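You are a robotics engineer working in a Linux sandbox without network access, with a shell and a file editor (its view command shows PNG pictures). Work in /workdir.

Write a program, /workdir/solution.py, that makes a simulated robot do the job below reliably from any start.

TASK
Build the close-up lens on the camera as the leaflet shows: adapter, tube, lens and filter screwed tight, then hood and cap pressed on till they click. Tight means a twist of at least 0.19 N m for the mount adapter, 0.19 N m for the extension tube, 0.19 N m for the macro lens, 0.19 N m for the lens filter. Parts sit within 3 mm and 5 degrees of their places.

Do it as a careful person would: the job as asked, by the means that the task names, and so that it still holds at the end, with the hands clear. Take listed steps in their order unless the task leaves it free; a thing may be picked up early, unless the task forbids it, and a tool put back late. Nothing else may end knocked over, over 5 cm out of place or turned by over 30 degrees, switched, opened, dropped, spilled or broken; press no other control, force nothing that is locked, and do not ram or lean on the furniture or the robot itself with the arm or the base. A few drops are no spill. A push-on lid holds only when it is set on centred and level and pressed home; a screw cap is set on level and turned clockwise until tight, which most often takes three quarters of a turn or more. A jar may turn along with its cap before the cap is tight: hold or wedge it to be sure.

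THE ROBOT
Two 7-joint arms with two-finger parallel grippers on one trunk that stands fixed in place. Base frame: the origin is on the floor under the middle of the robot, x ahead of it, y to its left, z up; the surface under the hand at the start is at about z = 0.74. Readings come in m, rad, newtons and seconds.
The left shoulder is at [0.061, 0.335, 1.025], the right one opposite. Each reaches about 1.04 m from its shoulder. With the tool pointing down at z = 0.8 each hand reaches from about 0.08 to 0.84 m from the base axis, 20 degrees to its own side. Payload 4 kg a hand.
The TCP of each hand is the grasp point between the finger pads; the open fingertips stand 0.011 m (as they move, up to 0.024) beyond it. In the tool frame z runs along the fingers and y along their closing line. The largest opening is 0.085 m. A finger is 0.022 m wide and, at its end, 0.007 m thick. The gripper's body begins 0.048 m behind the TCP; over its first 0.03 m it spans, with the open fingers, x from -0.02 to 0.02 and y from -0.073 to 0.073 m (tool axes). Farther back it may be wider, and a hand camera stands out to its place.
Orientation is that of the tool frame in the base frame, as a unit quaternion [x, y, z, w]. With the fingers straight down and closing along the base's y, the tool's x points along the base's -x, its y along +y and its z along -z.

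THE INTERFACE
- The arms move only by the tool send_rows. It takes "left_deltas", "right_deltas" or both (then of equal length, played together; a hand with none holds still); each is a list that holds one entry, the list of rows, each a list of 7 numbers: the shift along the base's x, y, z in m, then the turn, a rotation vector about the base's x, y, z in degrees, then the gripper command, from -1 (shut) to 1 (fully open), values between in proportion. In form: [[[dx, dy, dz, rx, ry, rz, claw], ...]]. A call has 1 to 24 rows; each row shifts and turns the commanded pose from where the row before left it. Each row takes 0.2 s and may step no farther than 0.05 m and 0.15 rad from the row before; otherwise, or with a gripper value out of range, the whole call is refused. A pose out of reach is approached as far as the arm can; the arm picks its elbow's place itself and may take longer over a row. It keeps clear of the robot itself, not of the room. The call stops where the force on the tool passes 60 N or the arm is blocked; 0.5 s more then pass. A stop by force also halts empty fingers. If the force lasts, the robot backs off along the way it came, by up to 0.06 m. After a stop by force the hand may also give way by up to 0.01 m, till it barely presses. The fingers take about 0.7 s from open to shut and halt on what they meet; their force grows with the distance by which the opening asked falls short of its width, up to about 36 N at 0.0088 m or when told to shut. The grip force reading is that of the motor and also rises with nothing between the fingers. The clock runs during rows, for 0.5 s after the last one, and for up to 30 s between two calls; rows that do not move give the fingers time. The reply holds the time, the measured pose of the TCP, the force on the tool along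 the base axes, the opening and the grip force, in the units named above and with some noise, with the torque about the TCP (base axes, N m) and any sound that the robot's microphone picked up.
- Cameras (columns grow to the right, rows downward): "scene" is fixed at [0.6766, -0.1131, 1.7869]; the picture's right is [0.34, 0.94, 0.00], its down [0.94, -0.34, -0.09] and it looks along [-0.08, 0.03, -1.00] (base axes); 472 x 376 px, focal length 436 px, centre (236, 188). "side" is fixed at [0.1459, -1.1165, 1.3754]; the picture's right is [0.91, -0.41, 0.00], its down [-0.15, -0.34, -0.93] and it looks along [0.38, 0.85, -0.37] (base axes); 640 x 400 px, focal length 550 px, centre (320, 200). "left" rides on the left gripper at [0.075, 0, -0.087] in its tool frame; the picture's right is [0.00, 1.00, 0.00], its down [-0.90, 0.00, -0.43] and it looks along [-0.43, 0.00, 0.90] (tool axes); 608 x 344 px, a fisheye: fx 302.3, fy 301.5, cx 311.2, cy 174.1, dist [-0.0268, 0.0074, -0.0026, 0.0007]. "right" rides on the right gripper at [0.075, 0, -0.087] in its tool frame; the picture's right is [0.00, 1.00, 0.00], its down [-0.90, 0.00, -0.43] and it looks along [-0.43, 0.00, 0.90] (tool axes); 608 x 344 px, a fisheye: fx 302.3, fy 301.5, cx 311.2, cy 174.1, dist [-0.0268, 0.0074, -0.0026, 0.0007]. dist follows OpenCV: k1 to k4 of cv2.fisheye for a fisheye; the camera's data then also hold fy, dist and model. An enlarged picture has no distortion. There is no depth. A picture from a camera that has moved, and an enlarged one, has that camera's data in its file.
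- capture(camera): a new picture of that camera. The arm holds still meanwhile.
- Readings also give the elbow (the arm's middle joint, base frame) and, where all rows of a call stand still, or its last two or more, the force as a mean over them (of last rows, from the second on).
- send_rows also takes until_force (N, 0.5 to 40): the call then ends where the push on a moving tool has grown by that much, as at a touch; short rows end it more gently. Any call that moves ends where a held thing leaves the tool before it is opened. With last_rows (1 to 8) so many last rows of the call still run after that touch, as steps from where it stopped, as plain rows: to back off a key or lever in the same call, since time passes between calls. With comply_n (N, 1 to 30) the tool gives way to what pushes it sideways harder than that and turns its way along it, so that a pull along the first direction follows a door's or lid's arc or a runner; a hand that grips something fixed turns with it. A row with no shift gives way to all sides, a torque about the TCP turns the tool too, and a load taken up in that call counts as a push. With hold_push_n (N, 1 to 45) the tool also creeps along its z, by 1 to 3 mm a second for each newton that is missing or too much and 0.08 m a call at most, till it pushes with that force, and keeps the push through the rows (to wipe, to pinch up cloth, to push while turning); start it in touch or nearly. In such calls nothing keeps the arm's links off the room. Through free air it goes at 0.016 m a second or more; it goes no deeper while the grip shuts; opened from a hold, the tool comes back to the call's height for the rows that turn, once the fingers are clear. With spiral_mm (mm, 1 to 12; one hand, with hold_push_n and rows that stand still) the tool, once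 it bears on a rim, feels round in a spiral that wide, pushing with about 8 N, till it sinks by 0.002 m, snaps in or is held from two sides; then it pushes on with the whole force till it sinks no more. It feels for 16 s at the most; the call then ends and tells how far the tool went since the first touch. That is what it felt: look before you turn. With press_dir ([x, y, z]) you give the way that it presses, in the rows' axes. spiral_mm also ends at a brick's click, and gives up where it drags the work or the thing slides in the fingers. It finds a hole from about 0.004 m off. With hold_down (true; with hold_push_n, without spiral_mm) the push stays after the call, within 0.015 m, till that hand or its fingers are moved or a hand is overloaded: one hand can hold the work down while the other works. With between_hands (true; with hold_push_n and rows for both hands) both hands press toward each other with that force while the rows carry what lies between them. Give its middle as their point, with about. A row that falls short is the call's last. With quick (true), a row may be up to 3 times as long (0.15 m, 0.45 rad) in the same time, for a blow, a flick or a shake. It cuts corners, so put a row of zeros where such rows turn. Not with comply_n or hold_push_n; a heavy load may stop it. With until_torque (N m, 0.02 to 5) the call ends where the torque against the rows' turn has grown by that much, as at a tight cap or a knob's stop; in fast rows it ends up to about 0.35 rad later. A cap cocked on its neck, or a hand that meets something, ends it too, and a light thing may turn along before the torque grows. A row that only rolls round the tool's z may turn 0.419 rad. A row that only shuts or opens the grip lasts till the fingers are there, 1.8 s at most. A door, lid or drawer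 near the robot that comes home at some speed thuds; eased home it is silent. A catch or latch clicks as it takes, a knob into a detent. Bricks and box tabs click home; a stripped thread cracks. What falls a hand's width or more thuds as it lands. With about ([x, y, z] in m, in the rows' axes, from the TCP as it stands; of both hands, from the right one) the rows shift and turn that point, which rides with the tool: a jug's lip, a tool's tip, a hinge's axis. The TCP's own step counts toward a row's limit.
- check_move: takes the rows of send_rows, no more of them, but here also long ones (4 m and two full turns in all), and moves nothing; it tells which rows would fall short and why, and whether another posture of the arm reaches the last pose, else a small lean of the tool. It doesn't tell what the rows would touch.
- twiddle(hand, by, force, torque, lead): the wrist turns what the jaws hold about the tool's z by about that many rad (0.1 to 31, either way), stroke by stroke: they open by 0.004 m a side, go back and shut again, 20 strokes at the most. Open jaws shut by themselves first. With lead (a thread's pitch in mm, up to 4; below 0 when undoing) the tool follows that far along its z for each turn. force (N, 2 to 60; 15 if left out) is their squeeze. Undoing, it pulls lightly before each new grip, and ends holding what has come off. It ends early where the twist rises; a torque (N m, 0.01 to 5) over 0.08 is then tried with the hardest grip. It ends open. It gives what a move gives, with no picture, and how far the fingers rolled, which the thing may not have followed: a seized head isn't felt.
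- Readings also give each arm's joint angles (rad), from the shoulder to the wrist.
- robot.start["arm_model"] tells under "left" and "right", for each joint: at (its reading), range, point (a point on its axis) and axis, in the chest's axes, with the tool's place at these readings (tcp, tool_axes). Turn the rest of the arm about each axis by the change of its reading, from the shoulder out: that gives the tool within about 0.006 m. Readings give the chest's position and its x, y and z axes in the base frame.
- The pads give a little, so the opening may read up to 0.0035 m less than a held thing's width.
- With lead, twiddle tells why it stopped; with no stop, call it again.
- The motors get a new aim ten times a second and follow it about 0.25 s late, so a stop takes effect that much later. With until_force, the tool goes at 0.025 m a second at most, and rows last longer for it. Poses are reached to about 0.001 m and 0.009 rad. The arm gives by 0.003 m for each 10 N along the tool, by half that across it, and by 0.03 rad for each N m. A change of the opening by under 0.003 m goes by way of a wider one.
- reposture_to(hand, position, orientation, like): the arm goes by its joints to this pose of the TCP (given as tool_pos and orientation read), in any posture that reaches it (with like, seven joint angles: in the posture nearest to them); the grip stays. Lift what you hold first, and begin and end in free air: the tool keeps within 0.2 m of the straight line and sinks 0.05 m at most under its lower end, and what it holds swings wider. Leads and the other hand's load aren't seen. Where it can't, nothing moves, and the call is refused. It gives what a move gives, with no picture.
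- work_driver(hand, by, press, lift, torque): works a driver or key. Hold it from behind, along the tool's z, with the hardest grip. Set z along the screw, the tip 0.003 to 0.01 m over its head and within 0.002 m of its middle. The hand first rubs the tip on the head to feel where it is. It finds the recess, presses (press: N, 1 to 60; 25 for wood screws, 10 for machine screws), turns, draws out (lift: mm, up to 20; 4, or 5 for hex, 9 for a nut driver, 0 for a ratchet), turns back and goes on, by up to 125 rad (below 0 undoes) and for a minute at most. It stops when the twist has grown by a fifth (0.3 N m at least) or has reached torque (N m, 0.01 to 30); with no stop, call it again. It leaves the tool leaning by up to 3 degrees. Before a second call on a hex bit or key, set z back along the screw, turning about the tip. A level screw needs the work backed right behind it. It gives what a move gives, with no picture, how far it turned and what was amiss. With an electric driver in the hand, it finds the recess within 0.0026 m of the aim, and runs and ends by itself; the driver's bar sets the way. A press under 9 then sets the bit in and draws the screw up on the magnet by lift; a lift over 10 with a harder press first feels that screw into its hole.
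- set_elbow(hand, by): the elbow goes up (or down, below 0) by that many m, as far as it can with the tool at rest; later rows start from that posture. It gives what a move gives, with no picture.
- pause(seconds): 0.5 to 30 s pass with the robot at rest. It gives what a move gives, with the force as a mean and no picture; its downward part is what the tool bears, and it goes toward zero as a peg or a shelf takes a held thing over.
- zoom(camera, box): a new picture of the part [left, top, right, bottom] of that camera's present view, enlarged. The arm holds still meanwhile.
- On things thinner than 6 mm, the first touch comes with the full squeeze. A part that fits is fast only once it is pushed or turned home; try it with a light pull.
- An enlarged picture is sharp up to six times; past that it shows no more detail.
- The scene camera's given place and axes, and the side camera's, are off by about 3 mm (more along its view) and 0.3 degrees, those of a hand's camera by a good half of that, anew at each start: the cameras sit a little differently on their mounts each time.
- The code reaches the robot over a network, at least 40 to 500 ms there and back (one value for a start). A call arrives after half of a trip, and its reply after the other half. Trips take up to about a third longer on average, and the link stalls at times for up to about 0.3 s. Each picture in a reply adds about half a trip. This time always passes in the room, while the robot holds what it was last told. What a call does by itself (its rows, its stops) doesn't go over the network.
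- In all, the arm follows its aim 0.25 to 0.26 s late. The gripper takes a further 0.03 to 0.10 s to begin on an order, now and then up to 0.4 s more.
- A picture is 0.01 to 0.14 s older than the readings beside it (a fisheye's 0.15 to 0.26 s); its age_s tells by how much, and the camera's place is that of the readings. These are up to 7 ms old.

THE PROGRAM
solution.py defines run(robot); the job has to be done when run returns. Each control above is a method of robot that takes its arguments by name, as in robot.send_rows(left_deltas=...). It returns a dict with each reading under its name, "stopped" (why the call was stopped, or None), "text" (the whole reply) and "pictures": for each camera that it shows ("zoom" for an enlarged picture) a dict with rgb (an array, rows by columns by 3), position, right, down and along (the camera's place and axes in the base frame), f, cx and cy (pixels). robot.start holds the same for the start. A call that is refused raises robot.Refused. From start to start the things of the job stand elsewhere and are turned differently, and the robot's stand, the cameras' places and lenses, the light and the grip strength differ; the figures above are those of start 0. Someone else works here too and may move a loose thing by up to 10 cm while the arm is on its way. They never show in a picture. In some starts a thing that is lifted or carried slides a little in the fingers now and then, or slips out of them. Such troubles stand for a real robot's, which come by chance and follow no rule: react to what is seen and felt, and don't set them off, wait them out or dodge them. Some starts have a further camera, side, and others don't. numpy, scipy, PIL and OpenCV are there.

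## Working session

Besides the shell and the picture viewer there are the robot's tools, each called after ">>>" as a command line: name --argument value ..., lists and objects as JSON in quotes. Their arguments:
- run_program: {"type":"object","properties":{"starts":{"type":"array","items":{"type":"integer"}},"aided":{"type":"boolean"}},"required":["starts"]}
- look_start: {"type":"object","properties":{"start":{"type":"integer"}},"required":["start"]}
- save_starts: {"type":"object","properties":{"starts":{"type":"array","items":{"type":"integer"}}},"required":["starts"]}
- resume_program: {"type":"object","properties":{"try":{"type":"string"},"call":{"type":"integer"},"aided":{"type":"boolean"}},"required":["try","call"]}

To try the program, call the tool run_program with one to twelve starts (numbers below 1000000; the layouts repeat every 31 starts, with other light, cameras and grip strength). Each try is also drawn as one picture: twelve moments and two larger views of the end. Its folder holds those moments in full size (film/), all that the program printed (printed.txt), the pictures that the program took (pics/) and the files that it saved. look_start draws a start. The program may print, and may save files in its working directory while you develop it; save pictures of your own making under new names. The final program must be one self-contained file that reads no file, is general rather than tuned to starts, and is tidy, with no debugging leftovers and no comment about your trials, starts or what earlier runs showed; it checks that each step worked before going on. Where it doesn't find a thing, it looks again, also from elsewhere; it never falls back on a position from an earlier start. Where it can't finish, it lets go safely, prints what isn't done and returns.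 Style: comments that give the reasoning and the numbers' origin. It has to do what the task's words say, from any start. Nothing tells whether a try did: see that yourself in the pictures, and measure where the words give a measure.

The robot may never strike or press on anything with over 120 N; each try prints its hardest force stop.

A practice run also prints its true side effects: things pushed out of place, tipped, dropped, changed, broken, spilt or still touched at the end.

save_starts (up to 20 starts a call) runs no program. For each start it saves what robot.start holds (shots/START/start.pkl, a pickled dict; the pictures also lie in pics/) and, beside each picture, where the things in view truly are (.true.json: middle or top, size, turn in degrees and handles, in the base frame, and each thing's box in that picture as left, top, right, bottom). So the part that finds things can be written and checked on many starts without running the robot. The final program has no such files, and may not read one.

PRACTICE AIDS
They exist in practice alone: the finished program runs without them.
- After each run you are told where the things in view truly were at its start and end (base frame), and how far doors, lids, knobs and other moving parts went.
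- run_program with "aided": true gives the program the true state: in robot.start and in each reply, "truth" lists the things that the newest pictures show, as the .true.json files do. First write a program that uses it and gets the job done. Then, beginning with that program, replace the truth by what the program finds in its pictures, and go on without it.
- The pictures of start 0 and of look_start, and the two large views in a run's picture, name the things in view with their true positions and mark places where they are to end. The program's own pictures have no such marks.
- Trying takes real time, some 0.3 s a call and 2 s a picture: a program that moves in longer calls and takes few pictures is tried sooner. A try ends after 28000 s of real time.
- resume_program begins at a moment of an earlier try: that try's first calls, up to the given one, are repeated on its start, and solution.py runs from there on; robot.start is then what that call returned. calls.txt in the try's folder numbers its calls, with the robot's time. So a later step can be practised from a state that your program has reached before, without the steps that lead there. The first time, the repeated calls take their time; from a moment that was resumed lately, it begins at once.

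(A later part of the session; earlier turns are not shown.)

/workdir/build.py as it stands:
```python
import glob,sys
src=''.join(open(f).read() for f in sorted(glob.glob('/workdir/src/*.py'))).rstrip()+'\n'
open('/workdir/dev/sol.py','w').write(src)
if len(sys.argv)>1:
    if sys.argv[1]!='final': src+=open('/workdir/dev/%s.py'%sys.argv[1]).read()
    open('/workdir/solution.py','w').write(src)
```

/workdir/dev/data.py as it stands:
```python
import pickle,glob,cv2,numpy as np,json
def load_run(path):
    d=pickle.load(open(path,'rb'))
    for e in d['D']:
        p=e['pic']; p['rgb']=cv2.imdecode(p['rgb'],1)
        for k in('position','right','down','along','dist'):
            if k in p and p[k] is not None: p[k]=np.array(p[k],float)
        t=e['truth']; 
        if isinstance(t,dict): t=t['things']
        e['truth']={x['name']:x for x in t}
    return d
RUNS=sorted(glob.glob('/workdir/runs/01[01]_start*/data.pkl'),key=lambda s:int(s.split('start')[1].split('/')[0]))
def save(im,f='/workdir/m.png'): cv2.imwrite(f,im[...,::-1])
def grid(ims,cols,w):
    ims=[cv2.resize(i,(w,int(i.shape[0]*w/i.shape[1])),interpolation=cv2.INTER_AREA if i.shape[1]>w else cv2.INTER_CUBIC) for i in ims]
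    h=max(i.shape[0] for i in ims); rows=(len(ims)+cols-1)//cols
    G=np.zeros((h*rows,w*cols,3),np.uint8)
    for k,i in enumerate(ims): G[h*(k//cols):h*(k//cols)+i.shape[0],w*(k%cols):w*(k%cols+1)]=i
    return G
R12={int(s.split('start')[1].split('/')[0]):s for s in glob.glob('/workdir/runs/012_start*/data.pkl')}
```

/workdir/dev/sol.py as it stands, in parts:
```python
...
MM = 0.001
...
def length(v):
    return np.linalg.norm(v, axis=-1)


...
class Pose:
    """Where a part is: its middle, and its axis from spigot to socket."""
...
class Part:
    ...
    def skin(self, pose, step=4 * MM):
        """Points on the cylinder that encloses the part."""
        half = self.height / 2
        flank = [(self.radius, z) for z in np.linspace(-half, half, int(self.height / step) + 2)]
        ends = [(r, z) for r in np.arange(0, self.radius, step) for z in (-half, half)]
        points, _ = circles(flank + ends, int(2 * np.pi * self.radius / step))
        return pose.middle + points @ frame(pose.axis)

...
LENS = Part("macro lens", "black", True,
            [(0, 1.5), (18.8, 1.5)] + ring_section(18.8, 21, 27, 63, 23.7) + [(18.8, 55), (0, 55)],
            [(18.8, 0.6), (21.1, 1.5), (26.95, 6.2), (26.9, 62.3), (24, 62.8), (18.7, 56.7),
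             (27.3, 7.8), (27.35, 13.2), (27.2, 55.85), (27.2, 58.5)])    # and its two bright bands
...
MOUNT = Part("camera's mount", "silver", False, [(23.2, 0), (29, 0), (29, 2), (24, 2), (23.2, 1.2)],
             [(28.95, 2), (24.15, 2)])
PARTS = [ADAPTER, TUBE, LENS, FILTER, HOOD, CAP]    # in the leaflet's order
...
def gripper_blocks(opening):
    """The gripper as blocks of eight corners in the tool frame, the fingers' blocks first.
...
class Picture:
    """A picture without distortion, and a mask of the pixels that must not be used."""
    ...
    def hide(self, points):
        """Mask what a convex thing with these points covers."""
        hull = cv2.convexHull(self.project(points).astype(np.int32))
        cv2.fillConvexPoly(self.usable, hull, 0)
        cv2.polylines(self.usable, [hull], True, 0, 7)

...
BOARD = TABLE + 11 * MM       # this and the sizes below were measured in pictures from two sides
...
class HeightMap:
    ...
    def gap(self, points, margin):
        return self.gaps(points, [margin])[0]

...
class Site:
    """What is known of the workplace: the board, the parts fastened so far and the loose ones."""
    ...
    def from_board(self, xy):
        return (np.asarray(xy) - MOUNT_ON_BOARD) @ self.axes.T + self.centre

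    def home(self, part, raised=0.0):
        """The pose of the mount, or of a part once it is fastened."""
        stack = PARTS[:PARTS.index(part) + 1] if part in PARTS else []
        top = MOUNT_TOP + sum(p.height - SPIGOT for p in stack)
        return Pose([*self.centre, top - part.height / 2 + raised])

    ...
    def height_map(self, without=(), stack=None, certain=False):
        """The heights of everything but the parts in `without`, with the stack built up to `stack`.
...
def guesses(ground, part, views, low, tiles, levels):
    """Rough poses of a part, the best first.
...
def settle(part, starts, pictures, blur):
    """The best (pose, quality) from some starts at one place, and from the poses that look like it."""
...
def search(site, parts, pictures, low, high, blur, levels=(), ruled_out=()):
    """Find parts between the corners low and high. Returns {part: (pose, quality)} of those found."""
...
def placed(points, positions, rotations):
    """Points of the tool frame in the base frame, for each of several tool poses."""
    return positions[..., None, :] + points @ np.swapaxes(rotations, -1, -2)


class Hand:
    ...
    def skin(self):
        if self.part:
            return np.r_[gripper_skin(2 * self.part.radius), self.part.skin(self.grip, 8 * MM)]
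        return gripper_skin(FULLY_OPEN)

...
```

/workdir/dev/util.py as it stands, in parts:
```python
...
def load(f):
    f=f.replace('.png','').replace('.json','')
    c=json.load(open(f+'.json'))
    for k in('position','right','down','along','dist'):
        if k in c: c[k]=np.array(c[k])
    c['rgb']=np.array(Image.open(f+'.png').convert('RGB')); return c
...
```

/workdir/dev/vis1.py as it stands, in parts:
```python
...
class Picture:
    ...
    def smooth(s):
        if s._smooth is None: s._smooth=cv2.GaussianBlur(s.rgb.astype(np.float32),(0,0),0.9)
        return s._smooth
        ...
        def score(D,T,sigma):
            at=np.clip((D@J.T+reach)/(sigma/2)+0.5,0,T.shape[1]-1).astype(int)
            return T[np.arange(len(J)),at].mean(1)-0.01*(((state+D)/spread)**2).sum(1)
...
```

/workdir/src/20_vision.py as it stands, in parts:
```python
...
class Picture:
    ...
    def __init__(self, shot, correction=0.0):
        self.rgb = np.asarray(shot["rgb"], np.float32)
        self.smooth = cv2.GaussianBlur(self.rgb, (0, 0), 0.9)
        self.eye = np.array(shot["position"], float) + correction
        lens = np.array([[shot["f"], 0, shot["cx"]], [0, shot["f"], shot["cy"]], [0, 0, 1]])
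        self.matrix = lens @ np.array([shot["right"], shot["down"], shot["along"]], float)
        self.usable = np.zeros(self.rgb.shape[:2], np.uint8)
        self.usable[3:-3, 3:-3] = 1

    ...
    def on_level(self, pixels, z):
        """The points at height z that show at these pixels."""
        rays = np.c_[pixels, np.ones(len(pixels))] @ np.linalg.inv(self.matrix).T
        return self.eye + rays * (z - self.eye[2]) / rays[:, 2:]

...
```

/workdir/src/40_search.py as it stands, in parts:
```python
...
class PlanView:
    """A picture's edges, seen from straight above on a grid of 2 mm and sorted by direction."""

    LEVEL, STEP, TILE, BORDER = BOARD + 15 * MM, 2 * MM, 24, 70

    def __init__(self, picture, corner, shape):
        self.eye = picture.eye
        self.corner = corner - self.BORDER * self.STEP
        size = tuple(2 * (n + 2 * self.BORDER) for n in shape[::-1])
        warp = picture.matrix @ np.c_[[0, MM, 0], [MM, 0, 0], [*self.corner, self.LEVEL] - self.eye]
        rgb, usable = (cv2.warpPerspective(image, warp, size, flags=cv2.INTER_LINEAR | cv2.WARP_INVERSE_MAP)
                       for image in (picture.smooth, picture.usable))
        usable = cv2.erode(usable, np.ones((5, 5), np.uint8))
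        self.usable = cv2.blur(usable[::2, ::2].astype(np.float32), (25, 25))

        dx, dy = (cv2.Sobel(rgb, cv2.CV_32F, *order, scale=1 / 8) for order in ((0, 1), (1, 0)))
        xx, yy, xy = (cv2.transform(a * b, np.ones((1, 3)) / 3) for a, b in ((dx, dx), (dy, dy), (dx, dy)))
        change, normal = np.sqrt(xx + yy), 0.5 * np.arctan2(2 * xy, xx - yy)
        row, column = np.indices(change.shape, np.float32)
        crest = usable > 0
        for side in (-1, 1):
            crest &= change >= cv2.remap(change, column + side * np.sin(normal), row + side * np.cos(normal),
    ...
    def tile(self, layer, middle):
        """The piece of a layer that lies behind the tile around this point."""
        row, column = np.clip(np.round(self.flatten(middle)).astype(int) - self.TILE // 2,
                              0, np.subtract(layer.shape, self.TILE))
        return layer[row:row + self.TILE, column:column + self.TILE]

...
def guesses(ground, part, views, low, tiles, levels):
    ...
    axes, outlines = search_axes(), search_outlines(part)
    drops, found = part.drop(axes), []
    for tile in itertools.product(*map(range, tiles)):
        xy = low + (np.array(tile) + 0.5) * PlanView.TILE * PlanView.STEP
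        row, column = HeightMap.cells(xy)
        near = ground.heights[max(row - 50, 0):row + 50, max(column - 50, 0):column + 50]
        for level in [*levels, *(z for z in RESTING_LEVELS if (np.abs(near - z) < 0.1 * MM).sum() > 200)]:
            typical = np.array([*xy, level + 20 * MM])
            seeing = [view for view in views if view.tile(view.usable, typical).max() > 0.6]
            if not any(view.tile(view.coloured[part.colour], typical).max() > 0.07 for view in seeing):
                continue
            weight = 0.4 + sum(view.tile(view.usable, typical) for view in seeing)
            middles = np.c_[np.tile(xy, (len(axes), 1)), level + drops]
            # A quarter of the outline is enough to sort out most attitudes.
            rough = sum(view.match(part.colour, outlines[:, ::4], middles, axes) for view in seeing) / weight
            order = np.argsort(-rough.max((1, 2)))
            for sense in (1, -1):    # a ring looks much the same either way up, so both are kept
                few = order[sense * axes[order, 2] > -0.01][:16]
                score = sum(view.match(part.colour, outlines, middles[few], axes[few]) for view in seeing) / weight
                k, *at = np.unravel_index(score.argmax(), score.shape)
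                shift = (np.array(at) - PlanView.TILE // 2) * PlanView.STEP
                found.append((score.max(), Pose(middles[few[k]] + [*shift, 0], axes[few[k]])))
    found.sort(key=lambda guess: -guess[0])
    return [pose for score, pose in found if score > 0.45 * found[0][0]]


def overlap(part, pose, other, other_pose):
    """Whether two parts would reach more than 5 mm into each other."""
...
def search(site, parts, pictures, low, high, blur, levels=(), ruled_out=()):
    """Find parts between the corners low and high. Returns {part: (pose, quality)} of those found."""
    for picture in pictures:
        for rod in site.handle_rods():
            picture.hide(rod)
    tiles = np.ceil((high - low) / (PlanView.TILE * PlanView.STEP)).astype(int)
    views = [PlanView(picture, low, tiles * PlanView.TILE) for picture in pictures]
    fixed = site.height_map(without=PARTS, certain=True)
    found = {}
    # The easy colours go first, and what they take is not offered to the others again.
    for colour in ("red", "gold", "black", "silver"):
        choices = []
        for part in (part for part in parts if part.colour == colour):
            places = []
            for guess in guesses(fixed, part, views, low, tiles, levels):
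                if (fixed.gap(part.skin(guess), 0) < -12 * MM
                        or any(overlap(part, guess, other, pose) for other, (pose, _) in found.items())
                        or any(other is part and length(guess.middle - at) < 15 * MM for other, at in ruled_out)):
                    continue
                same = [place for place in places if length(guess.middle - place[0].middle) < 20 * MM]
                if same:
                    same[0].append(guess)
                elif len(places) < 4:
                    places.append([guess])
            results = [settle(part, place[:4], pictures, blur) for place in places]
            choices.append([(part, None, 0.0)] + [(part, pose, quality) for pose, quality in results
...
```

```bash
cd /workdir && cat > dev/t5.py <<'EOF'
import sys,resource,time; sys.path.insert(0,'/workdir/dev')
from data import *
from sol import *
import sol
def rss(): return resource.getrusage(resource.RUSAGE_SELF).ru_maxrss/1024
def pic(e):
    R=Rotation.from_quat(e['q']).as_matrix()
    P=Picture(e['pic'],R@e['err'])
    for b in gripper_blocks(e['w'])[:9]: P.hide(placed(b.reshape(-1,3),e['p'],R))
    return P
def site_of(e):
    s=Site(np.zeros(2),0.); s.axes=e['axes']; s.centre=e['centre']; s.built=PARTS[:e['built']]; return s
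if __name__=='__main__':
    d=pickle.load(open('/workdir/runs/014_start%s/data.pkl'%sys.argv[1],'rb'))['D'][9:21]
    pickle.dump(dict(D=d),open('/tmp/x.pkl','wb')); del d
    D=load_run('/tmp/x.pkl')['D']
    print('loaded',rss(),D[0]['pic']['rgb'].shape)
    site=site_of(D[0]); pics=[pic(e) for e in D]; print('pics',rss())
    for P in pics: P.hide(MOUNT.skin(site.home(MOUNT)))
    m=site.from_board([0,0]); t=time.time()
    f=search(site,PARTS,pics,m+[-.3,-.42],m+[.2,.42],.5*MM); print('search',rss(),time.time()-t)
    for p,(pose,q) in f.items(): print(p.name,pose.middle.round(3),round(pose.tilt),round(q,2))
    save(grid([e['pic']['rgb'] for e in D],4,400))
EOF
python3 dev/t5.py 9
```

```text
loaded 102.59765625 (608, 608, 3)
pics 201.06640625
search 495.7109375 38.042572259902954
hood cap [ 0.734 -0.326  0.753] 19 0.65
lens filter [ 0.647 -0.003  0.757] 3 0.66
extension tube [0.519 0.193 0.762] 24 0.64
macro lens [ 0.587 -0.091  0.815] 83 0.34
lens hood [0.648 0.13  0.765] 0 0.8
mount adapter [ 0.486 -0.158  0.76 ] 1 0.6
```

View /workdir/m.png

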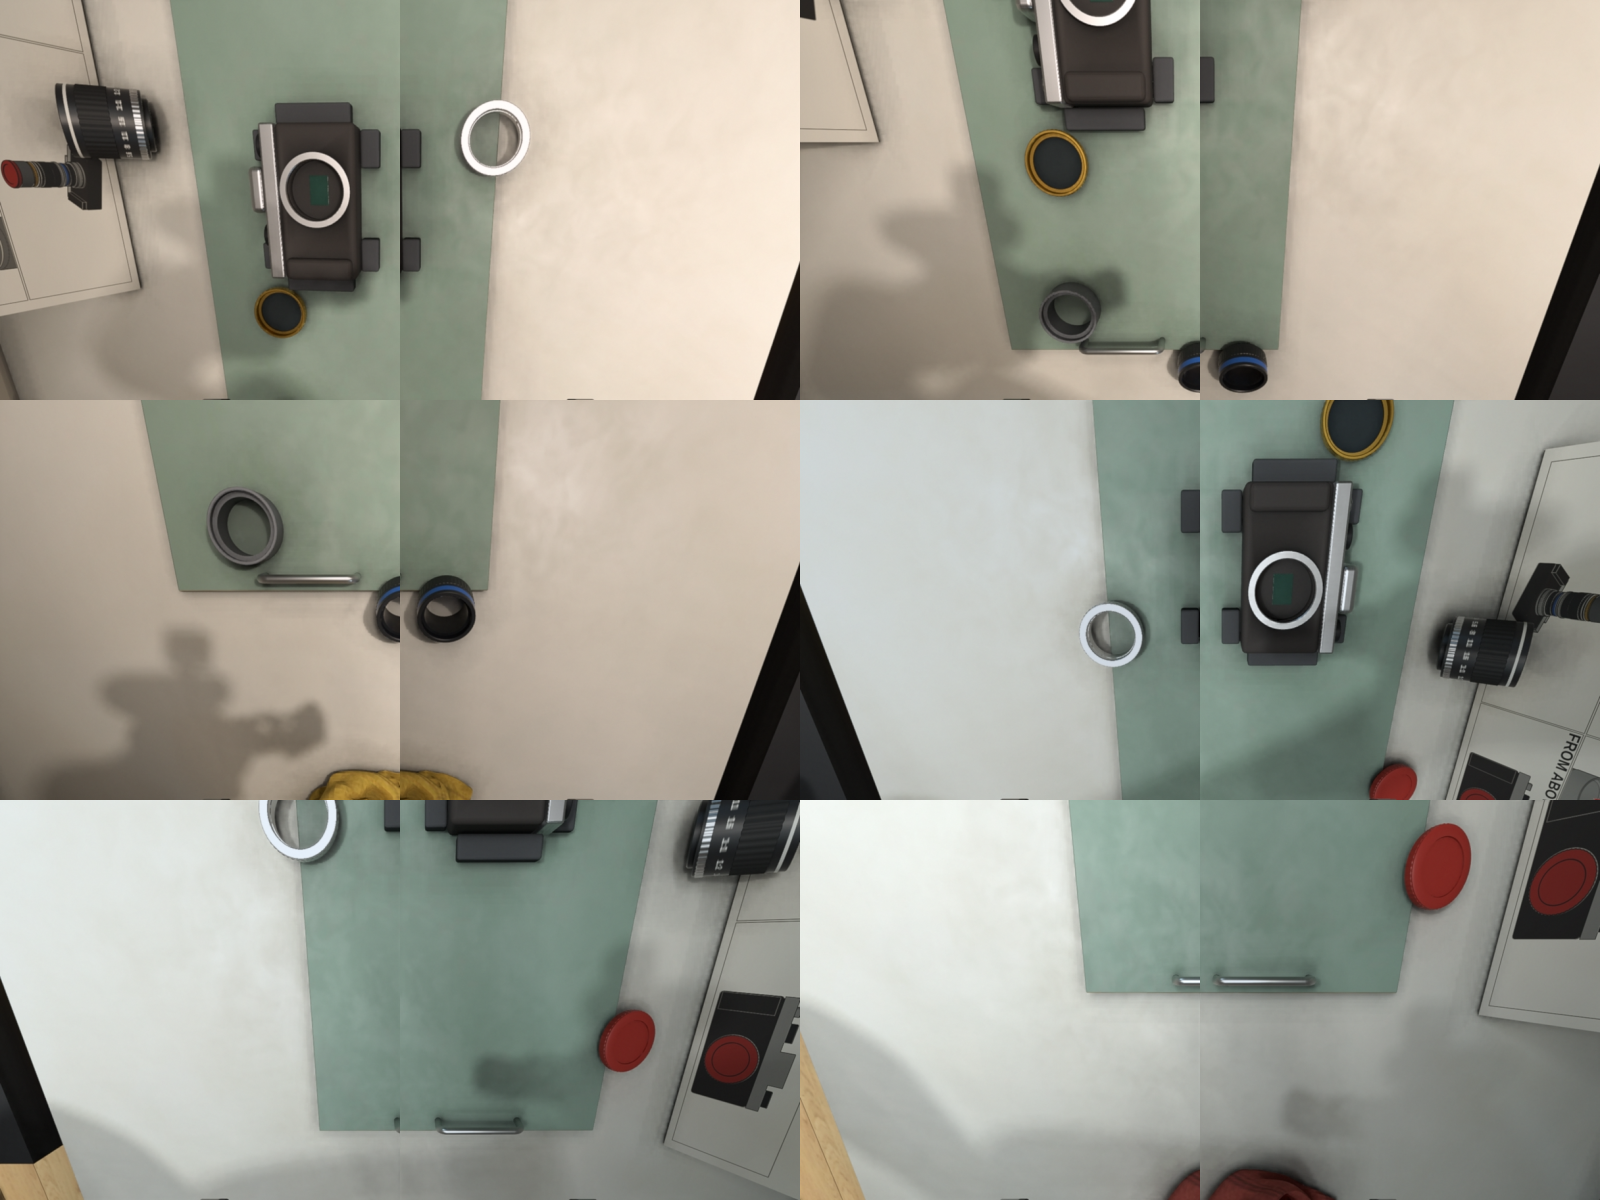

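```bash
cd /workdir && grep -n "\.rgb" src/*.py; python3 - <<'EOF'
import re
s=open('src/20_vision.py').read()
s=s.replace('''        self.rgb = np.asarray(shot["rgb"], np.float32)
        self.smooth = cv2.GaussianBlur(self.rgb, (0, 0), 0.9)
''','''        self.smooth = cv2.GaussianBlur(np.asarray(shot["rgb"], np.float32), (0, 0), 0.9)
''').replace("np.zeros(self.rgb.shape[:2], np.uint8)","np.zeros(self.smooth.shape[:2], np.uint8)")
open('src/20_vision.py','w').write(s)
s=open('src/40_search.py').read()
s=s.replace('''    LEVEL, STEP, TILE, BORDER = BOARD + 15 * MM, 2 * MM, 24, 70

    def __init__(self, picture, corner, shape):
        self.eye = picture.eye
        self.corner = corner - self.BORDER * self.STEP
        size = tuple(2 * (n + 2 * self.BORDER) for n in shape[::-1])
''','''    LEVEL, STEP, TILE = BOARD + 15 * MM, 2 * MM, 24

    def __init__(self, picture, low, high):
        """The grid covers what the picture shows of the area from low to high and its surroundings."""
        self.eye = picture.eye
        corners = np.array([(0, 0), (0, 1), (1, 0), (1, 1)]) * picture.usable.shape[::-1]
        shown, blank = picture.on_level(corners, self.LEVEL)[:, :2], (self.TILE + 2) * self.STEP
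        self.corner = np.clip(shown.min(0), low - 0.1, high) - blank
        shape = (np.clip(shown.max(0), low, high + 0.1) + blank - self.corner) / self.STEP
        size = tuple(2 * int(n) for n in shape[::-1])
''').replace("PlanView(picture, low, tiles * PlanView.TILE)","PlanView(picture, low, high)")
open('src/40_search.py','w').write(s)
EOF
python3 build.py; python3 dev/t5.py 9
```

```text
src/20_vision.py:25:        self.rgb = np.asarray(shot["rgb"], np.float32)
src/20_vision.py:26:        self.smooth = cv2.GaussianBlur(self.rgb, (0, 0), 0.9)
src/20_vision.py:30:        self.usable = np.zeros(self.rgb.shape[:2], np.uint8)
loaded 103.02734375 (608, 608, 3)
pics 156.6640625
search 241.16796875 42.31217122077942
hood cap [ 0.734 -0.326  0.753] 19 0.65
lens filter [ 0.647 -0.003  0.757] 3 0.65
extension tube [0.519 0.193 0.762] 24 0.64
macro lens [ 0.59  -0.1    0.827] 118 0.32
lens hood [0.648 0.13  0.765] 0 0.8
mount adapter [ 0.486 -0.158  0.76 ] 1 0.59
```

```bash
cd /workdir && python3 - <<'EOF'
s=open('src/20_vision.py').read()
s=s.replace("        return self.eye + rays * (z - self.eye[2]) / rays[:, 2:]","        return self.eye + rays * (z - self.eye[2]) / np.minimum(rays[:, 2:], -0.01)")
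open('src/20_vision.py','w').write(s)
EOF
python3 build.py; cat > dev/t6.py <<'EOF'
from t5 import *
for st,true in (('9',(.775,-.172,.776)),('3',(.846,-.062,.774)),('22',(.764,-.13,.774))):
    d=pickle.load(open('/workdir/runs/014_start%s/data.pkl'%st,'rb'))['D'][9:21]
    pickle.dump(dict(D=d),open('/tmp/x.pkl','wb')); del d
    D=load_run('/tmp/x.pkl')['D']
    site=site_of(D[0]); pics=[pic(e) for e in D]
    for P in pics: P.hide(MOUNT.skin(site.home(MOUNT)))
    m=site.from_board([0,0]); low,high=m+[-.3,-.42],m+[.2,.42]
    tiles = np.ceil((high - low) / (PlanView.TILE * PlanView.STEP)).astype(int)
    views = [PlanView(p, low, high) for p in pics]
    fixed = site.height_map(without=PARTS, certain=True)
    G=guesses(fixed,LENS,views,low,tiles,())
    print(st,len(G))
    for i,g in enumerate(G):
        near=length(g.middle-true)<.025
        if i<12 or near:
            r=settle(LENS,[g],pics,.5*MM)
            print(i,near,g.middle.round(3),round(g.tilt),'gap',round(fixed.gap(LENS.skin(g),0)*1000),'->',r[0].middle.round(3),round(r[0].tilt),round(r[1],2))
EOF
cd dev && python3 t6.py
```

```text
9 8
0 False [ 0.599 -0.119  0.789] 116 gap -45 -> [ 0.601 -0.123  0.787] 120 0.13
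1 False [ 0.601 -0.115  0.788] 51 gap -49 -> [ 0.603 -0.1    0.791] 58 0.28
2 False [ 0.589 -0.119  0.826] 64 gap -8 -> [ 0.588 -0.13   0.827] 60 0.24
3 False [ 0.585 -0.115  0.829] 116 gap -5 -> [ 0.586 -0.11   0.831] 120 0.18
4 False [ 0.591 -0.109  0.829] 116 gap -5 -> [ 0.592 -0.098  0.824] 59 0.3
5 False [ 0.585 -0.113  0.818] 90 gap -5 -> [ 0.585 -0.109  0.816] 85 0.16
6 False [ 0.589 -0.107  0.828] 39 gap -10 -> [ 0.592 -0.102  0.825] 33 0.21
7 False [0.519 0.195 0.776] 167 gap -12 -> [0.52  0.195 0.775] 170 0.37
3 30
0 False [ 0.687 -0.119  0.826] 64 gap -8 -> [ 0.684 -0.122  0.83 ] 63 0.17
1 False [ 0.689 -0.117  0.818] 90 gap -5 -> [ 0.689 -0.114  0.819] 87 0.23
2 False [ 0.691 -0.119  0.832] 141 gap -6 -> [ 0.692 -0.117  0.825] 171 0.42
3 False [ 0.699 -0.123  0.789] 116 gap -45 -> [ 0.703 -0.128  0.787] 112 0.16
4 False [ 0.699 -0.123  0.788] 51 gap -49 -> [ 0.7   -0.138  0.788] 44 0.34
5 True [ 0.849 -0.061  0.771] 0 gap -1 -> [ 0.847 -0.061  0.771] 8 0.72
6 False [ 0.687 -0.119  0.818] 90 gap -5 -> [ 0.684 -0.115  0.817] 90 0.27
7 True [ 0.845 -0.059  0.774] 13 gap -7 -> [ 0.847 -0.061  0.771] 8 0.71
8 True [ 0.853 -0.061  0.771] 180 gap 0 -> [ 0.847 -0.061  0.771] 8 0.71
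9 True [ 0.847 -0.059  0.776] 167 gap -4 -> [ 0.847 -0.061  0.771] 8 0.71
10 True [ 0.839 -0.061  0.782] 0 gap -1 -> [ 0.847 -0.061  0.771] 8 0.72
11 True [ 0.843 -0.061  0.782] 180 gap 0 -> [ 0.847 -0.061  0.771] 8 0.71
15 True [ 0.845 -0.059  0.782] 180 gap 0 -> [ 0.847 -0.061  0.771] 8 0.72
26 True [ 0.831 -0.065  0.787] 26 gap 1 -> [ 0.847 -0.061  0.771] 8 0.71
22 20
0 False [ 0.587 -0.127  0.778] 90 gap -45 -> [ 0.589 -0.121  0.766] 89 0.41
1 False [ 0.587 -0.127  0.778] 90 gap -45 -> [ 0.589 -0.124  0.771] 80 0.28
2 False [ 0.589 -0.119  0.829] 116 gap -5 -> [ 0.588 -0.13   0.827] 112 0.32
3 False [ 0.583 -0.113  0.818] 90 gap -5 -> [ 0.583 -0.112  0.82 ] 88 0.13
4 False [ 0.583 -0.113  0.818] 90 gap -5 -> [ 0.583 -0.112  0.82 ] 88 0.13
5 False [ 0.591 -0.117  0.823] 77 gap -6 -> [ 0.595 -0.113  0.823] 80 0.14
6 False [ 0.583 -0.127  0.783] 77 gap -46 -> [ 0.587 -0.126  0.787] 70 0.11
7 False [ 0.595 -0.091  0.783] 77 gap -44 -> [ 0.596 -0.091  0.786] 81 0.46
8 False [ 0.583 -0.129  0.778] 90 gap -45 -> [ 0.591 -0.129  0.781] 95 0.16
9 False [ 0.587 -0.107  0.823] 77 gap -6 -> [ 0.586 -0.105  0.823] 64 0.22
10 False [ 0.597 -0.091  0.789] 116 gap -45 -> [ 0.596 -0.091  0.786] 80 0.46
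11 True [ 0.769 -0.131  0.773] 103 gap 0 -> [ 0.762 -0.129  0.776] 70 0.68
12 True [ 0.763 -0.129  0.784] 103 gap 11 -> [ 0.763 -0.129  0.776] 70 0.64
13 True [ 0.763 -0.129  0.777] 51 gap -4 -> [ 0.762 -0.129  0.776] 70 0.67
```

```bash
cd /workdir && python3 - <<'EOF'
s=open('src/40_search.py').read()
s=s.replace("self.usable = cv2.blur(usable[::2, ::2].astype(np.float32), (25, 25))","self.usable = cv2.blur(usable[::2, ::2].astype(np.float32), (39, 39))")
s=s.replace("if view.tile(view.usable, typical).max() > 0.6]","if view.tile(view.usable, typical).max() > 0.5]")
s=s.replace('''                found.append((score.max(), Pose(middles[few[k]] + [*shift, 0], axes[few[k]])))
    found.sort(key=lambda guess: -guess[0])
    return [pose for score, pose in found if score > 0.45 * found[0][0]]
''','''                pose = Pose(middles[few[k]] + [*shift, 0], axes[few[k]])
                if ground.gap(part.skin(pose), 0) > -12 * MM:
                    found.append((score.max(), pose))
    found.sort(key=lambda guess: -guess[0])
    return [pose for score, pose in found if score > 0.35 * found[0][0]]
''')
s=s.replace('''                if (fixed.gap(part.skin(guess), 0) < -12 * MM
                        or any(overlap(part, guess, other, pose) for other, (pose, _) in found.items())
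''','''                if (any(overlap(part, guess, other, pose) for other, (pose, _) in found.items())
''')
open('src/40_search.py','w').write(s)
EOF
python3 build.py; cat > dev/t6.py <<'EOF'
from t5 import *
for f in sys.argv[1:]:
    d=pickle.load(open('/workdir/runs/%s/data.pkl'%f,'rb'))['D']
    i0=[i for i in range(len(d)) if d[i]['hand'] and d[i]['p'][2]>1.0 and i>8][0]; d=d[i0:i0+12]
    pickle.dump(dict(D=d),open('/tmp/x%s.pkl'%f,'wb')); del d
    D=load_run('/tmp/x%s.pkl'%f)['D']; T={}
    for e in D: T.update(e['truth'])
    site=site_of(D[0]); pics=[pic(e) for e in D]
    for P in pics: P.hide(MOUNT.skin(site.home(MOUNT)))
    m=site.from_board([0,0]); t=time.time()
    F=search(site,PARTS,pics,m+[-.3,-.42],m+[.2,.42],.5*MM)
    print(f,'%.0fs %.0fMB'%(time.time()-t,rss()),' | '.join('%s q%.2f e%.1f t%.0f/%s'%(p.name.split()[-1],F[p][1],length(F[p][0].middle-T[p.name]['centre'])*1000,F[p][0].tilt,T[p.name]['tilt']) if p in F and p.name in T else p.name+' MISSING' for p in PARTS),flush=True)
EOF
cd dev && (python3 t6.py 014_start9 014_start3 014_start22 013_start17 013_start0 > /tmp/a.txt & python3 t6.py 014_start7 014_start30 014_start62 013_start3 013_start30 > /tmp/b.txt; wait; cat /tmp/a.txt /tmp/b.txt)
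```

```text
014_start9 68s 235MB adapter q0.59 e2.5 t1/0 | tube q0.64 e1.8 t24/24 | lens q0.60 e1.8 t58/59 | filter q0.66 e1.7 t3/0 | hood q0.80 e1.4 t0/0 | cap q0.65 e2.6 t19/19
014_start3 74s 249MB adapter q0.72 e0.3 t1/0 | tube q0.73 e0.6 t29/30 | lens q0.71 e3.0 t8/8 | filter q0.77 e0.7 t1/0 | hood q0.75 e0.9 t0/0 | cap q0.83 e0.4 t2/0
014_start22 60s 250MB adapter q0.62 e1.4 t2/0 | tube q0.65 e0.8 t1/0 | lens q0.66 e3.3 t70/70 | filter q0.80 e1.6 t0/0 | hood q0.78 e0.7 t0/0 | cap q0.73 e1.7 t8/0
013_start17 70s 255MB adapter q0.71 e1.0 t0/0 | tube q0.75 e1.0 t29/29 | lens q0.79 e0.3 t0/0 | filter q0.74 e1.3 t1/0 | hood q0.77 e1.6 t0/0 | cap q0.72 e1.2 t27/27
013_start0 72s 255MB adapter q0.58 e1.7 t1/0 | tube q0.71 e0.9 t0/0 | lens q0.73 e1.5 t1/0 | filter q0.64 e0.8 t3/0 | hood q0.64 e4.7 t1/0 | cap q0.59 e1.1 t2/0
014_start7 73s 241MB adapter q0.75 e2.0 t1/0 | tube q0.68 e1.9 t22/22 | lens q0.81 e0.7 t2/0 | filter q0.65 e2.1 t21/22 | hood q0.73 e1.7 t0/0 | cap q0.70 e1.9 t2/0
014_start30 71s 244MB adapter q0.60 e0.8 t30/30 | tube q0.77 e1.2 t0/0 | lens q0.79 e0.7 t1/0 | filter q0.69 e0.4 t1/0 | hood q0.67 e1.0 t0/0 | cap q0.57 e1.4 t17/15
014_start62 59s 252MB adapter q0.67 e0.8 t1/0 | tube q0.71 e0.5 t0/0 | lens q0.77 e0.7 t0/0 | filter q0.71 e0.2 t1/0 | hood q0.64 e2.0 t0/0 | cap q0.71 e0.9 t1/0
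013_start3 77s 256MB adapter q0.73 e0.2 t1/0 | tube q0.73 e1.5 t29/30 | lens q0.39 e33.1 t75/8 | filter q0.79 e0.9 t1/0 | hood q0.74 e1.4 t0/0 | cap q0.82 e0.4 t2/0
013_start30 73s 256MB adapter q0.60 e1.1 t30/30 | tube q0.78 e1.5 t0/0 | lens q0.80 e2.1 t3/0 | filter q0.70 e0.9 t2/0 | hood q0.68 e0.8 t0/0 | cap q0.58 e1.3 t13/15
```

```bash
cd /workdir && git status 2>/dev/null | head -3; sed -n 1,130p src/40_search.py
```

```text
# --------------------------------------------------------------------------------------- search

def search_axes():
    """Directions for a part's axis, about 12 degrees apart, with upright and lying among them."""
    axes = []
    for tilt in np.radians(np.linspace(0, 180, 15)):
        around = np.linspace(0, 2 * np.pi, max(1, 4 * round(8 * np.sin(tilt))), endpoint=False)
        axes += [(np.sin(tilt) * np.cos(a), np.sin(tilt) * np.sin(a), np.cos(tilt)) for a in around]
    return np.array(axes)


class PlanView:
    """A picture's edges, seen from straight above on a grid of 2 mm and sorted by direction."""

    LEVEL, STEP, TILE = BOARD + 15 * MM, 2 * MM, 24

    def __init__(self, picture, low, high):
        """The grid covers what the picture shows of the area from low to high and its surroundings."""
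        self.eye = picture.eye
        corners = np.array([(0, 0), (0, 1), (1, 0), (1, 1)]) * picture.usable.shape[::-1]
        shown, blank = picture.on_level(corners, self.LEVEL)[:, :2], (self.TILE + 2) * self.STEP
        self.corner = np.clip(shown.min(0), low - 0.1, high) - blank
        shape = (np.clip(shown.max(0), low, high + 0.1) + blank - self.corner) / self.STEP
        size = tuple(2 * int(n) for n in shape[::-1])
        warp = picture.matrix @ np.c_[[0, MM, 0], [MM, 0, 0], [*self.corner, self.LEVEL] - self.eye]
        rgb, usable = (cv2.warpPerspective(image, warp, size, flags=cv2.INTER_LINEAR | cv2.WARP_INVERSE_MAP)
                       for image in (picture.smooth, picture.usable))
        usable = cv2.erode(usable, np.ones((5, 5), np.uint8))
        self.usable = cv2.blur(usable[::2, ::2].astype(np.float32), (39, 39))

        dx, dy = (cv2.Sobel(rgb, cv2.CV_32F, *order, scale=1 / 8) for order in ((0, 1), (1, 0)))
        xx, yy, xy = (cv2.transform(a * b, np.ones((1, 3)) / 3) for a, b in ((dx, dx), (dy, dy), (dx, dy)))
        change, normal = np.sqrt(xx + yy), 0.5 * np.arctan2(2 * xy, xx - yy)
        row, column = np.indices(change.shape, np.float32)
        crest = usable > 0
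        for side in (-1, 1):
            crest &= change >= cv2.remap(change, column + side * np.sin(normal), row + side * np.cos(normal),
                                         cv2.INTER_LINEAR)
        contrast = change / (cv2.transform(rgb, np.ones((1, 3)) / 3) + 40)
        strength = crest * contrast ** 2 / (contrast ** 2 + FAINT ** 2)
        edges = []
        for direction in np.arange(8, dtype=np.float32) * np.pi / 8:
            near = cv2.dilate(strength * np.maximum(np.cos(2 * (normal - direction)), 0) ** 2, np.ones((3, 3)))
            edges.append(cv2.GaussianBlur(near, (0, 0), 0.8)[::2, ::2])
        edges = np.array(edges)
        clutter = np.array([cv2.blur(e, (7, 7)) for e in edges])

        # Colours are judged against the white table. The board has red/green = 0.86 and
        # green/blue = 1.04; the cap reaches red/green = 2.4 and the filter green/blue = 1.7.
        white = np.percentile(picture.smooth[picture.usable > 0][::7], 85, axis=0)
        r, g, b = np.moveaxis(rgb[::2, ::2] / white + 0.03, 2, 0)
        red, gold = (r > 1.45 * g) & (g < 1.3 * b), (g > 1.25 * b) & (r > 1.3 * b)
        masks = {"red": red, "gold": gold, "black": (r + g + b < 1.3) & ~red & ~gold,
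                 "silver": (r + g + b > 0.9) & (edges.max(0) > 0.25) & ~red & ~gold}
        self.windows, self.coloured = {}, {}
        for colour, mask in masks.items():
            mask = mask.astype(np.float32) * usable[::2, ::2]
            self.coloured[colour] = cv2.blur(mask, (31, 31))
            weighted = edges * (0.4 + 0.6 * cv2.dilate(mask, np.ones((3, 3)))) - 0.5 * clutter
            self.windows[colour] = np.lib.stride_tricks.sliding_window_view(
                (100 * weighted).astype(np.int8), (self.TILE, self.TILE), (1, 2))

    def flatten(self, points):
        """Where on the grid these points show."""
        along = (self.LEVEL - self.eye[2]) / (points[..., 2:] - self.eye[2])
        return (self.eye[:2] + (points[..., :2] - self.eye[:2]) * along - self.corner) / self.STEP

    def tile(self, layer, middle):
        """The piece of a layer that lies behind the tile around this point."""
        row, column = np.clip(np.round(self.flatten(middle)).astype(int) - self.TILE // 2,
                              0, np.subtract(layer.shape, self.TILE))
        return layer[row:row + self.TILE, column:column + self.TILE]

    def match(self, colour, outlines, middles, axes):
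        """How well each axis (first index) fits the edges at each place of the tile around middles."""
        towards = unit(self.eye - middles)
        strokes = outlines[np.round(angle(axes, towards) / 5).astype(int)].reshape(len(axes), -1, 3)
        ends = self.flatten(middles[:, None] + strokes @ frame(axes, towards))
        at, run = ends[:, 0::2], ends[:, 1::2] - ends[:, 0::2]
        direction = np.round(np.arctan2(run[..., 0], -run[..., 1]) * 8 / np.pi).astype(int) % 8
        windows = self.windows[colour]
        at = np.clip(np.round(at).astype(int) - self.TILE // 2, 0, np.subtract(windows.shape[1:3], 1))
        return windows[direction, at[..., 0], at[..., 1]].sum(1, dtype=np.int16) / np.float32(100 * at.shape[1])


def search_outlines(part, count=56):
    """For every 5 degrees between axis and line of sight: short strokes along what shows of a part."""
    outlines = []
    for view in np.radians(np.arange(0, 181, 5)):
        sight = np.array([np.sin(view), 0, np.cos(view)])
        points, tangents = part.edges(Pose([0, 0, 0]), 0.45 * sight)
        share = np.cumsum(outline_weights(points, tangents, 0.45 * sight))
        chosen = np.searchsorted(share, (np.arange(count) + 0.5) / count * share[-1])
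        outlines.append(np.stack([points[chosen], points[chosen] + MM * tangents[chosen]], 1))
    return np.array(outlines)


def guesses(ground, part, views, low, tiles, levels):
    """Rough poses of a part, the best first.

    Its outline, in every attitude and resting on each level that is near, is slid over all views
    at once. A flat picture of a part, as on the leaflet, cannot fit more than one of them."""
    axes, outlines = search_axes(), search_outlines(part)
    drops, found = part.drop(axes), []
    for tile in itertools.product(*map(range, tiles)):
        xy = low + (np.array(tile) + 0.5) * PlanView.TILE * PlanView.STEP
        row, column = HeightMap.cells(xy)
        near = ground.heights[max(row - 50, 0):row + 50, max(column - 50, 0):column + 50]
        for level in [*levels, *(z for z in RESTING_LEVELS if (np.abs(near - z) < 0.1 * MM).sum() > 200)]:
            typical = np.array([*xy, level + 20 * MM])
            seeing = [view for view in views if view.tile(view.usable, typical).max() > 0.5]
            if not any(view.tile(view.coloured[part.colour], typical).max() > 0.07 for view in seeing):
                continue
            weight = 0.4 + sum(view.tile(view.usable, typical) for view in seeing)
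            middles = np.c_[np.tile(xy, (len(axes), 1)), level + drops]
            # A quarter of the outline is enough to sort out most attitudes.
            rough = sum(view.match(part.colour, outlines[:, ::4], middles, axes) for view in seeing) / weight
            order = np.argsort(-rough.max((1, 2)))
            for sense in (1, -1):    # a ring looks much the same either way up, so both are kept
                few = order[sense * axes[order, 2] > -0.01][:16]
                score = sum(view.match(part.colour, outlines, middles[few], axes[few]) for view in seeing) / weight
                k, *at = np.unravel_index(score.argmax(), score.shape)
                shift = (np.array(at) - PlanView.TILE // 2) * PlanView.STEP
                pose = Pose(middles[few[k]] + [*shift, 0], axes[few[k]])
                if ground.gap(part.skin(pose), 0) > -12 * MM:
                    found.append((score.max(), pose))
    found.sort(key=lambda guess: -guess[0])
    return [pose for score, pose in found if score > 0.35 * found[0][0]]
```

```bash
cd /workdir; grep -l "pop" runs/01[012]*/printed.txt runs/0*/log.txt 2>/dev/null
```

```text
runs/012_start31/log.txt
runs/014_start7/log.txt
```

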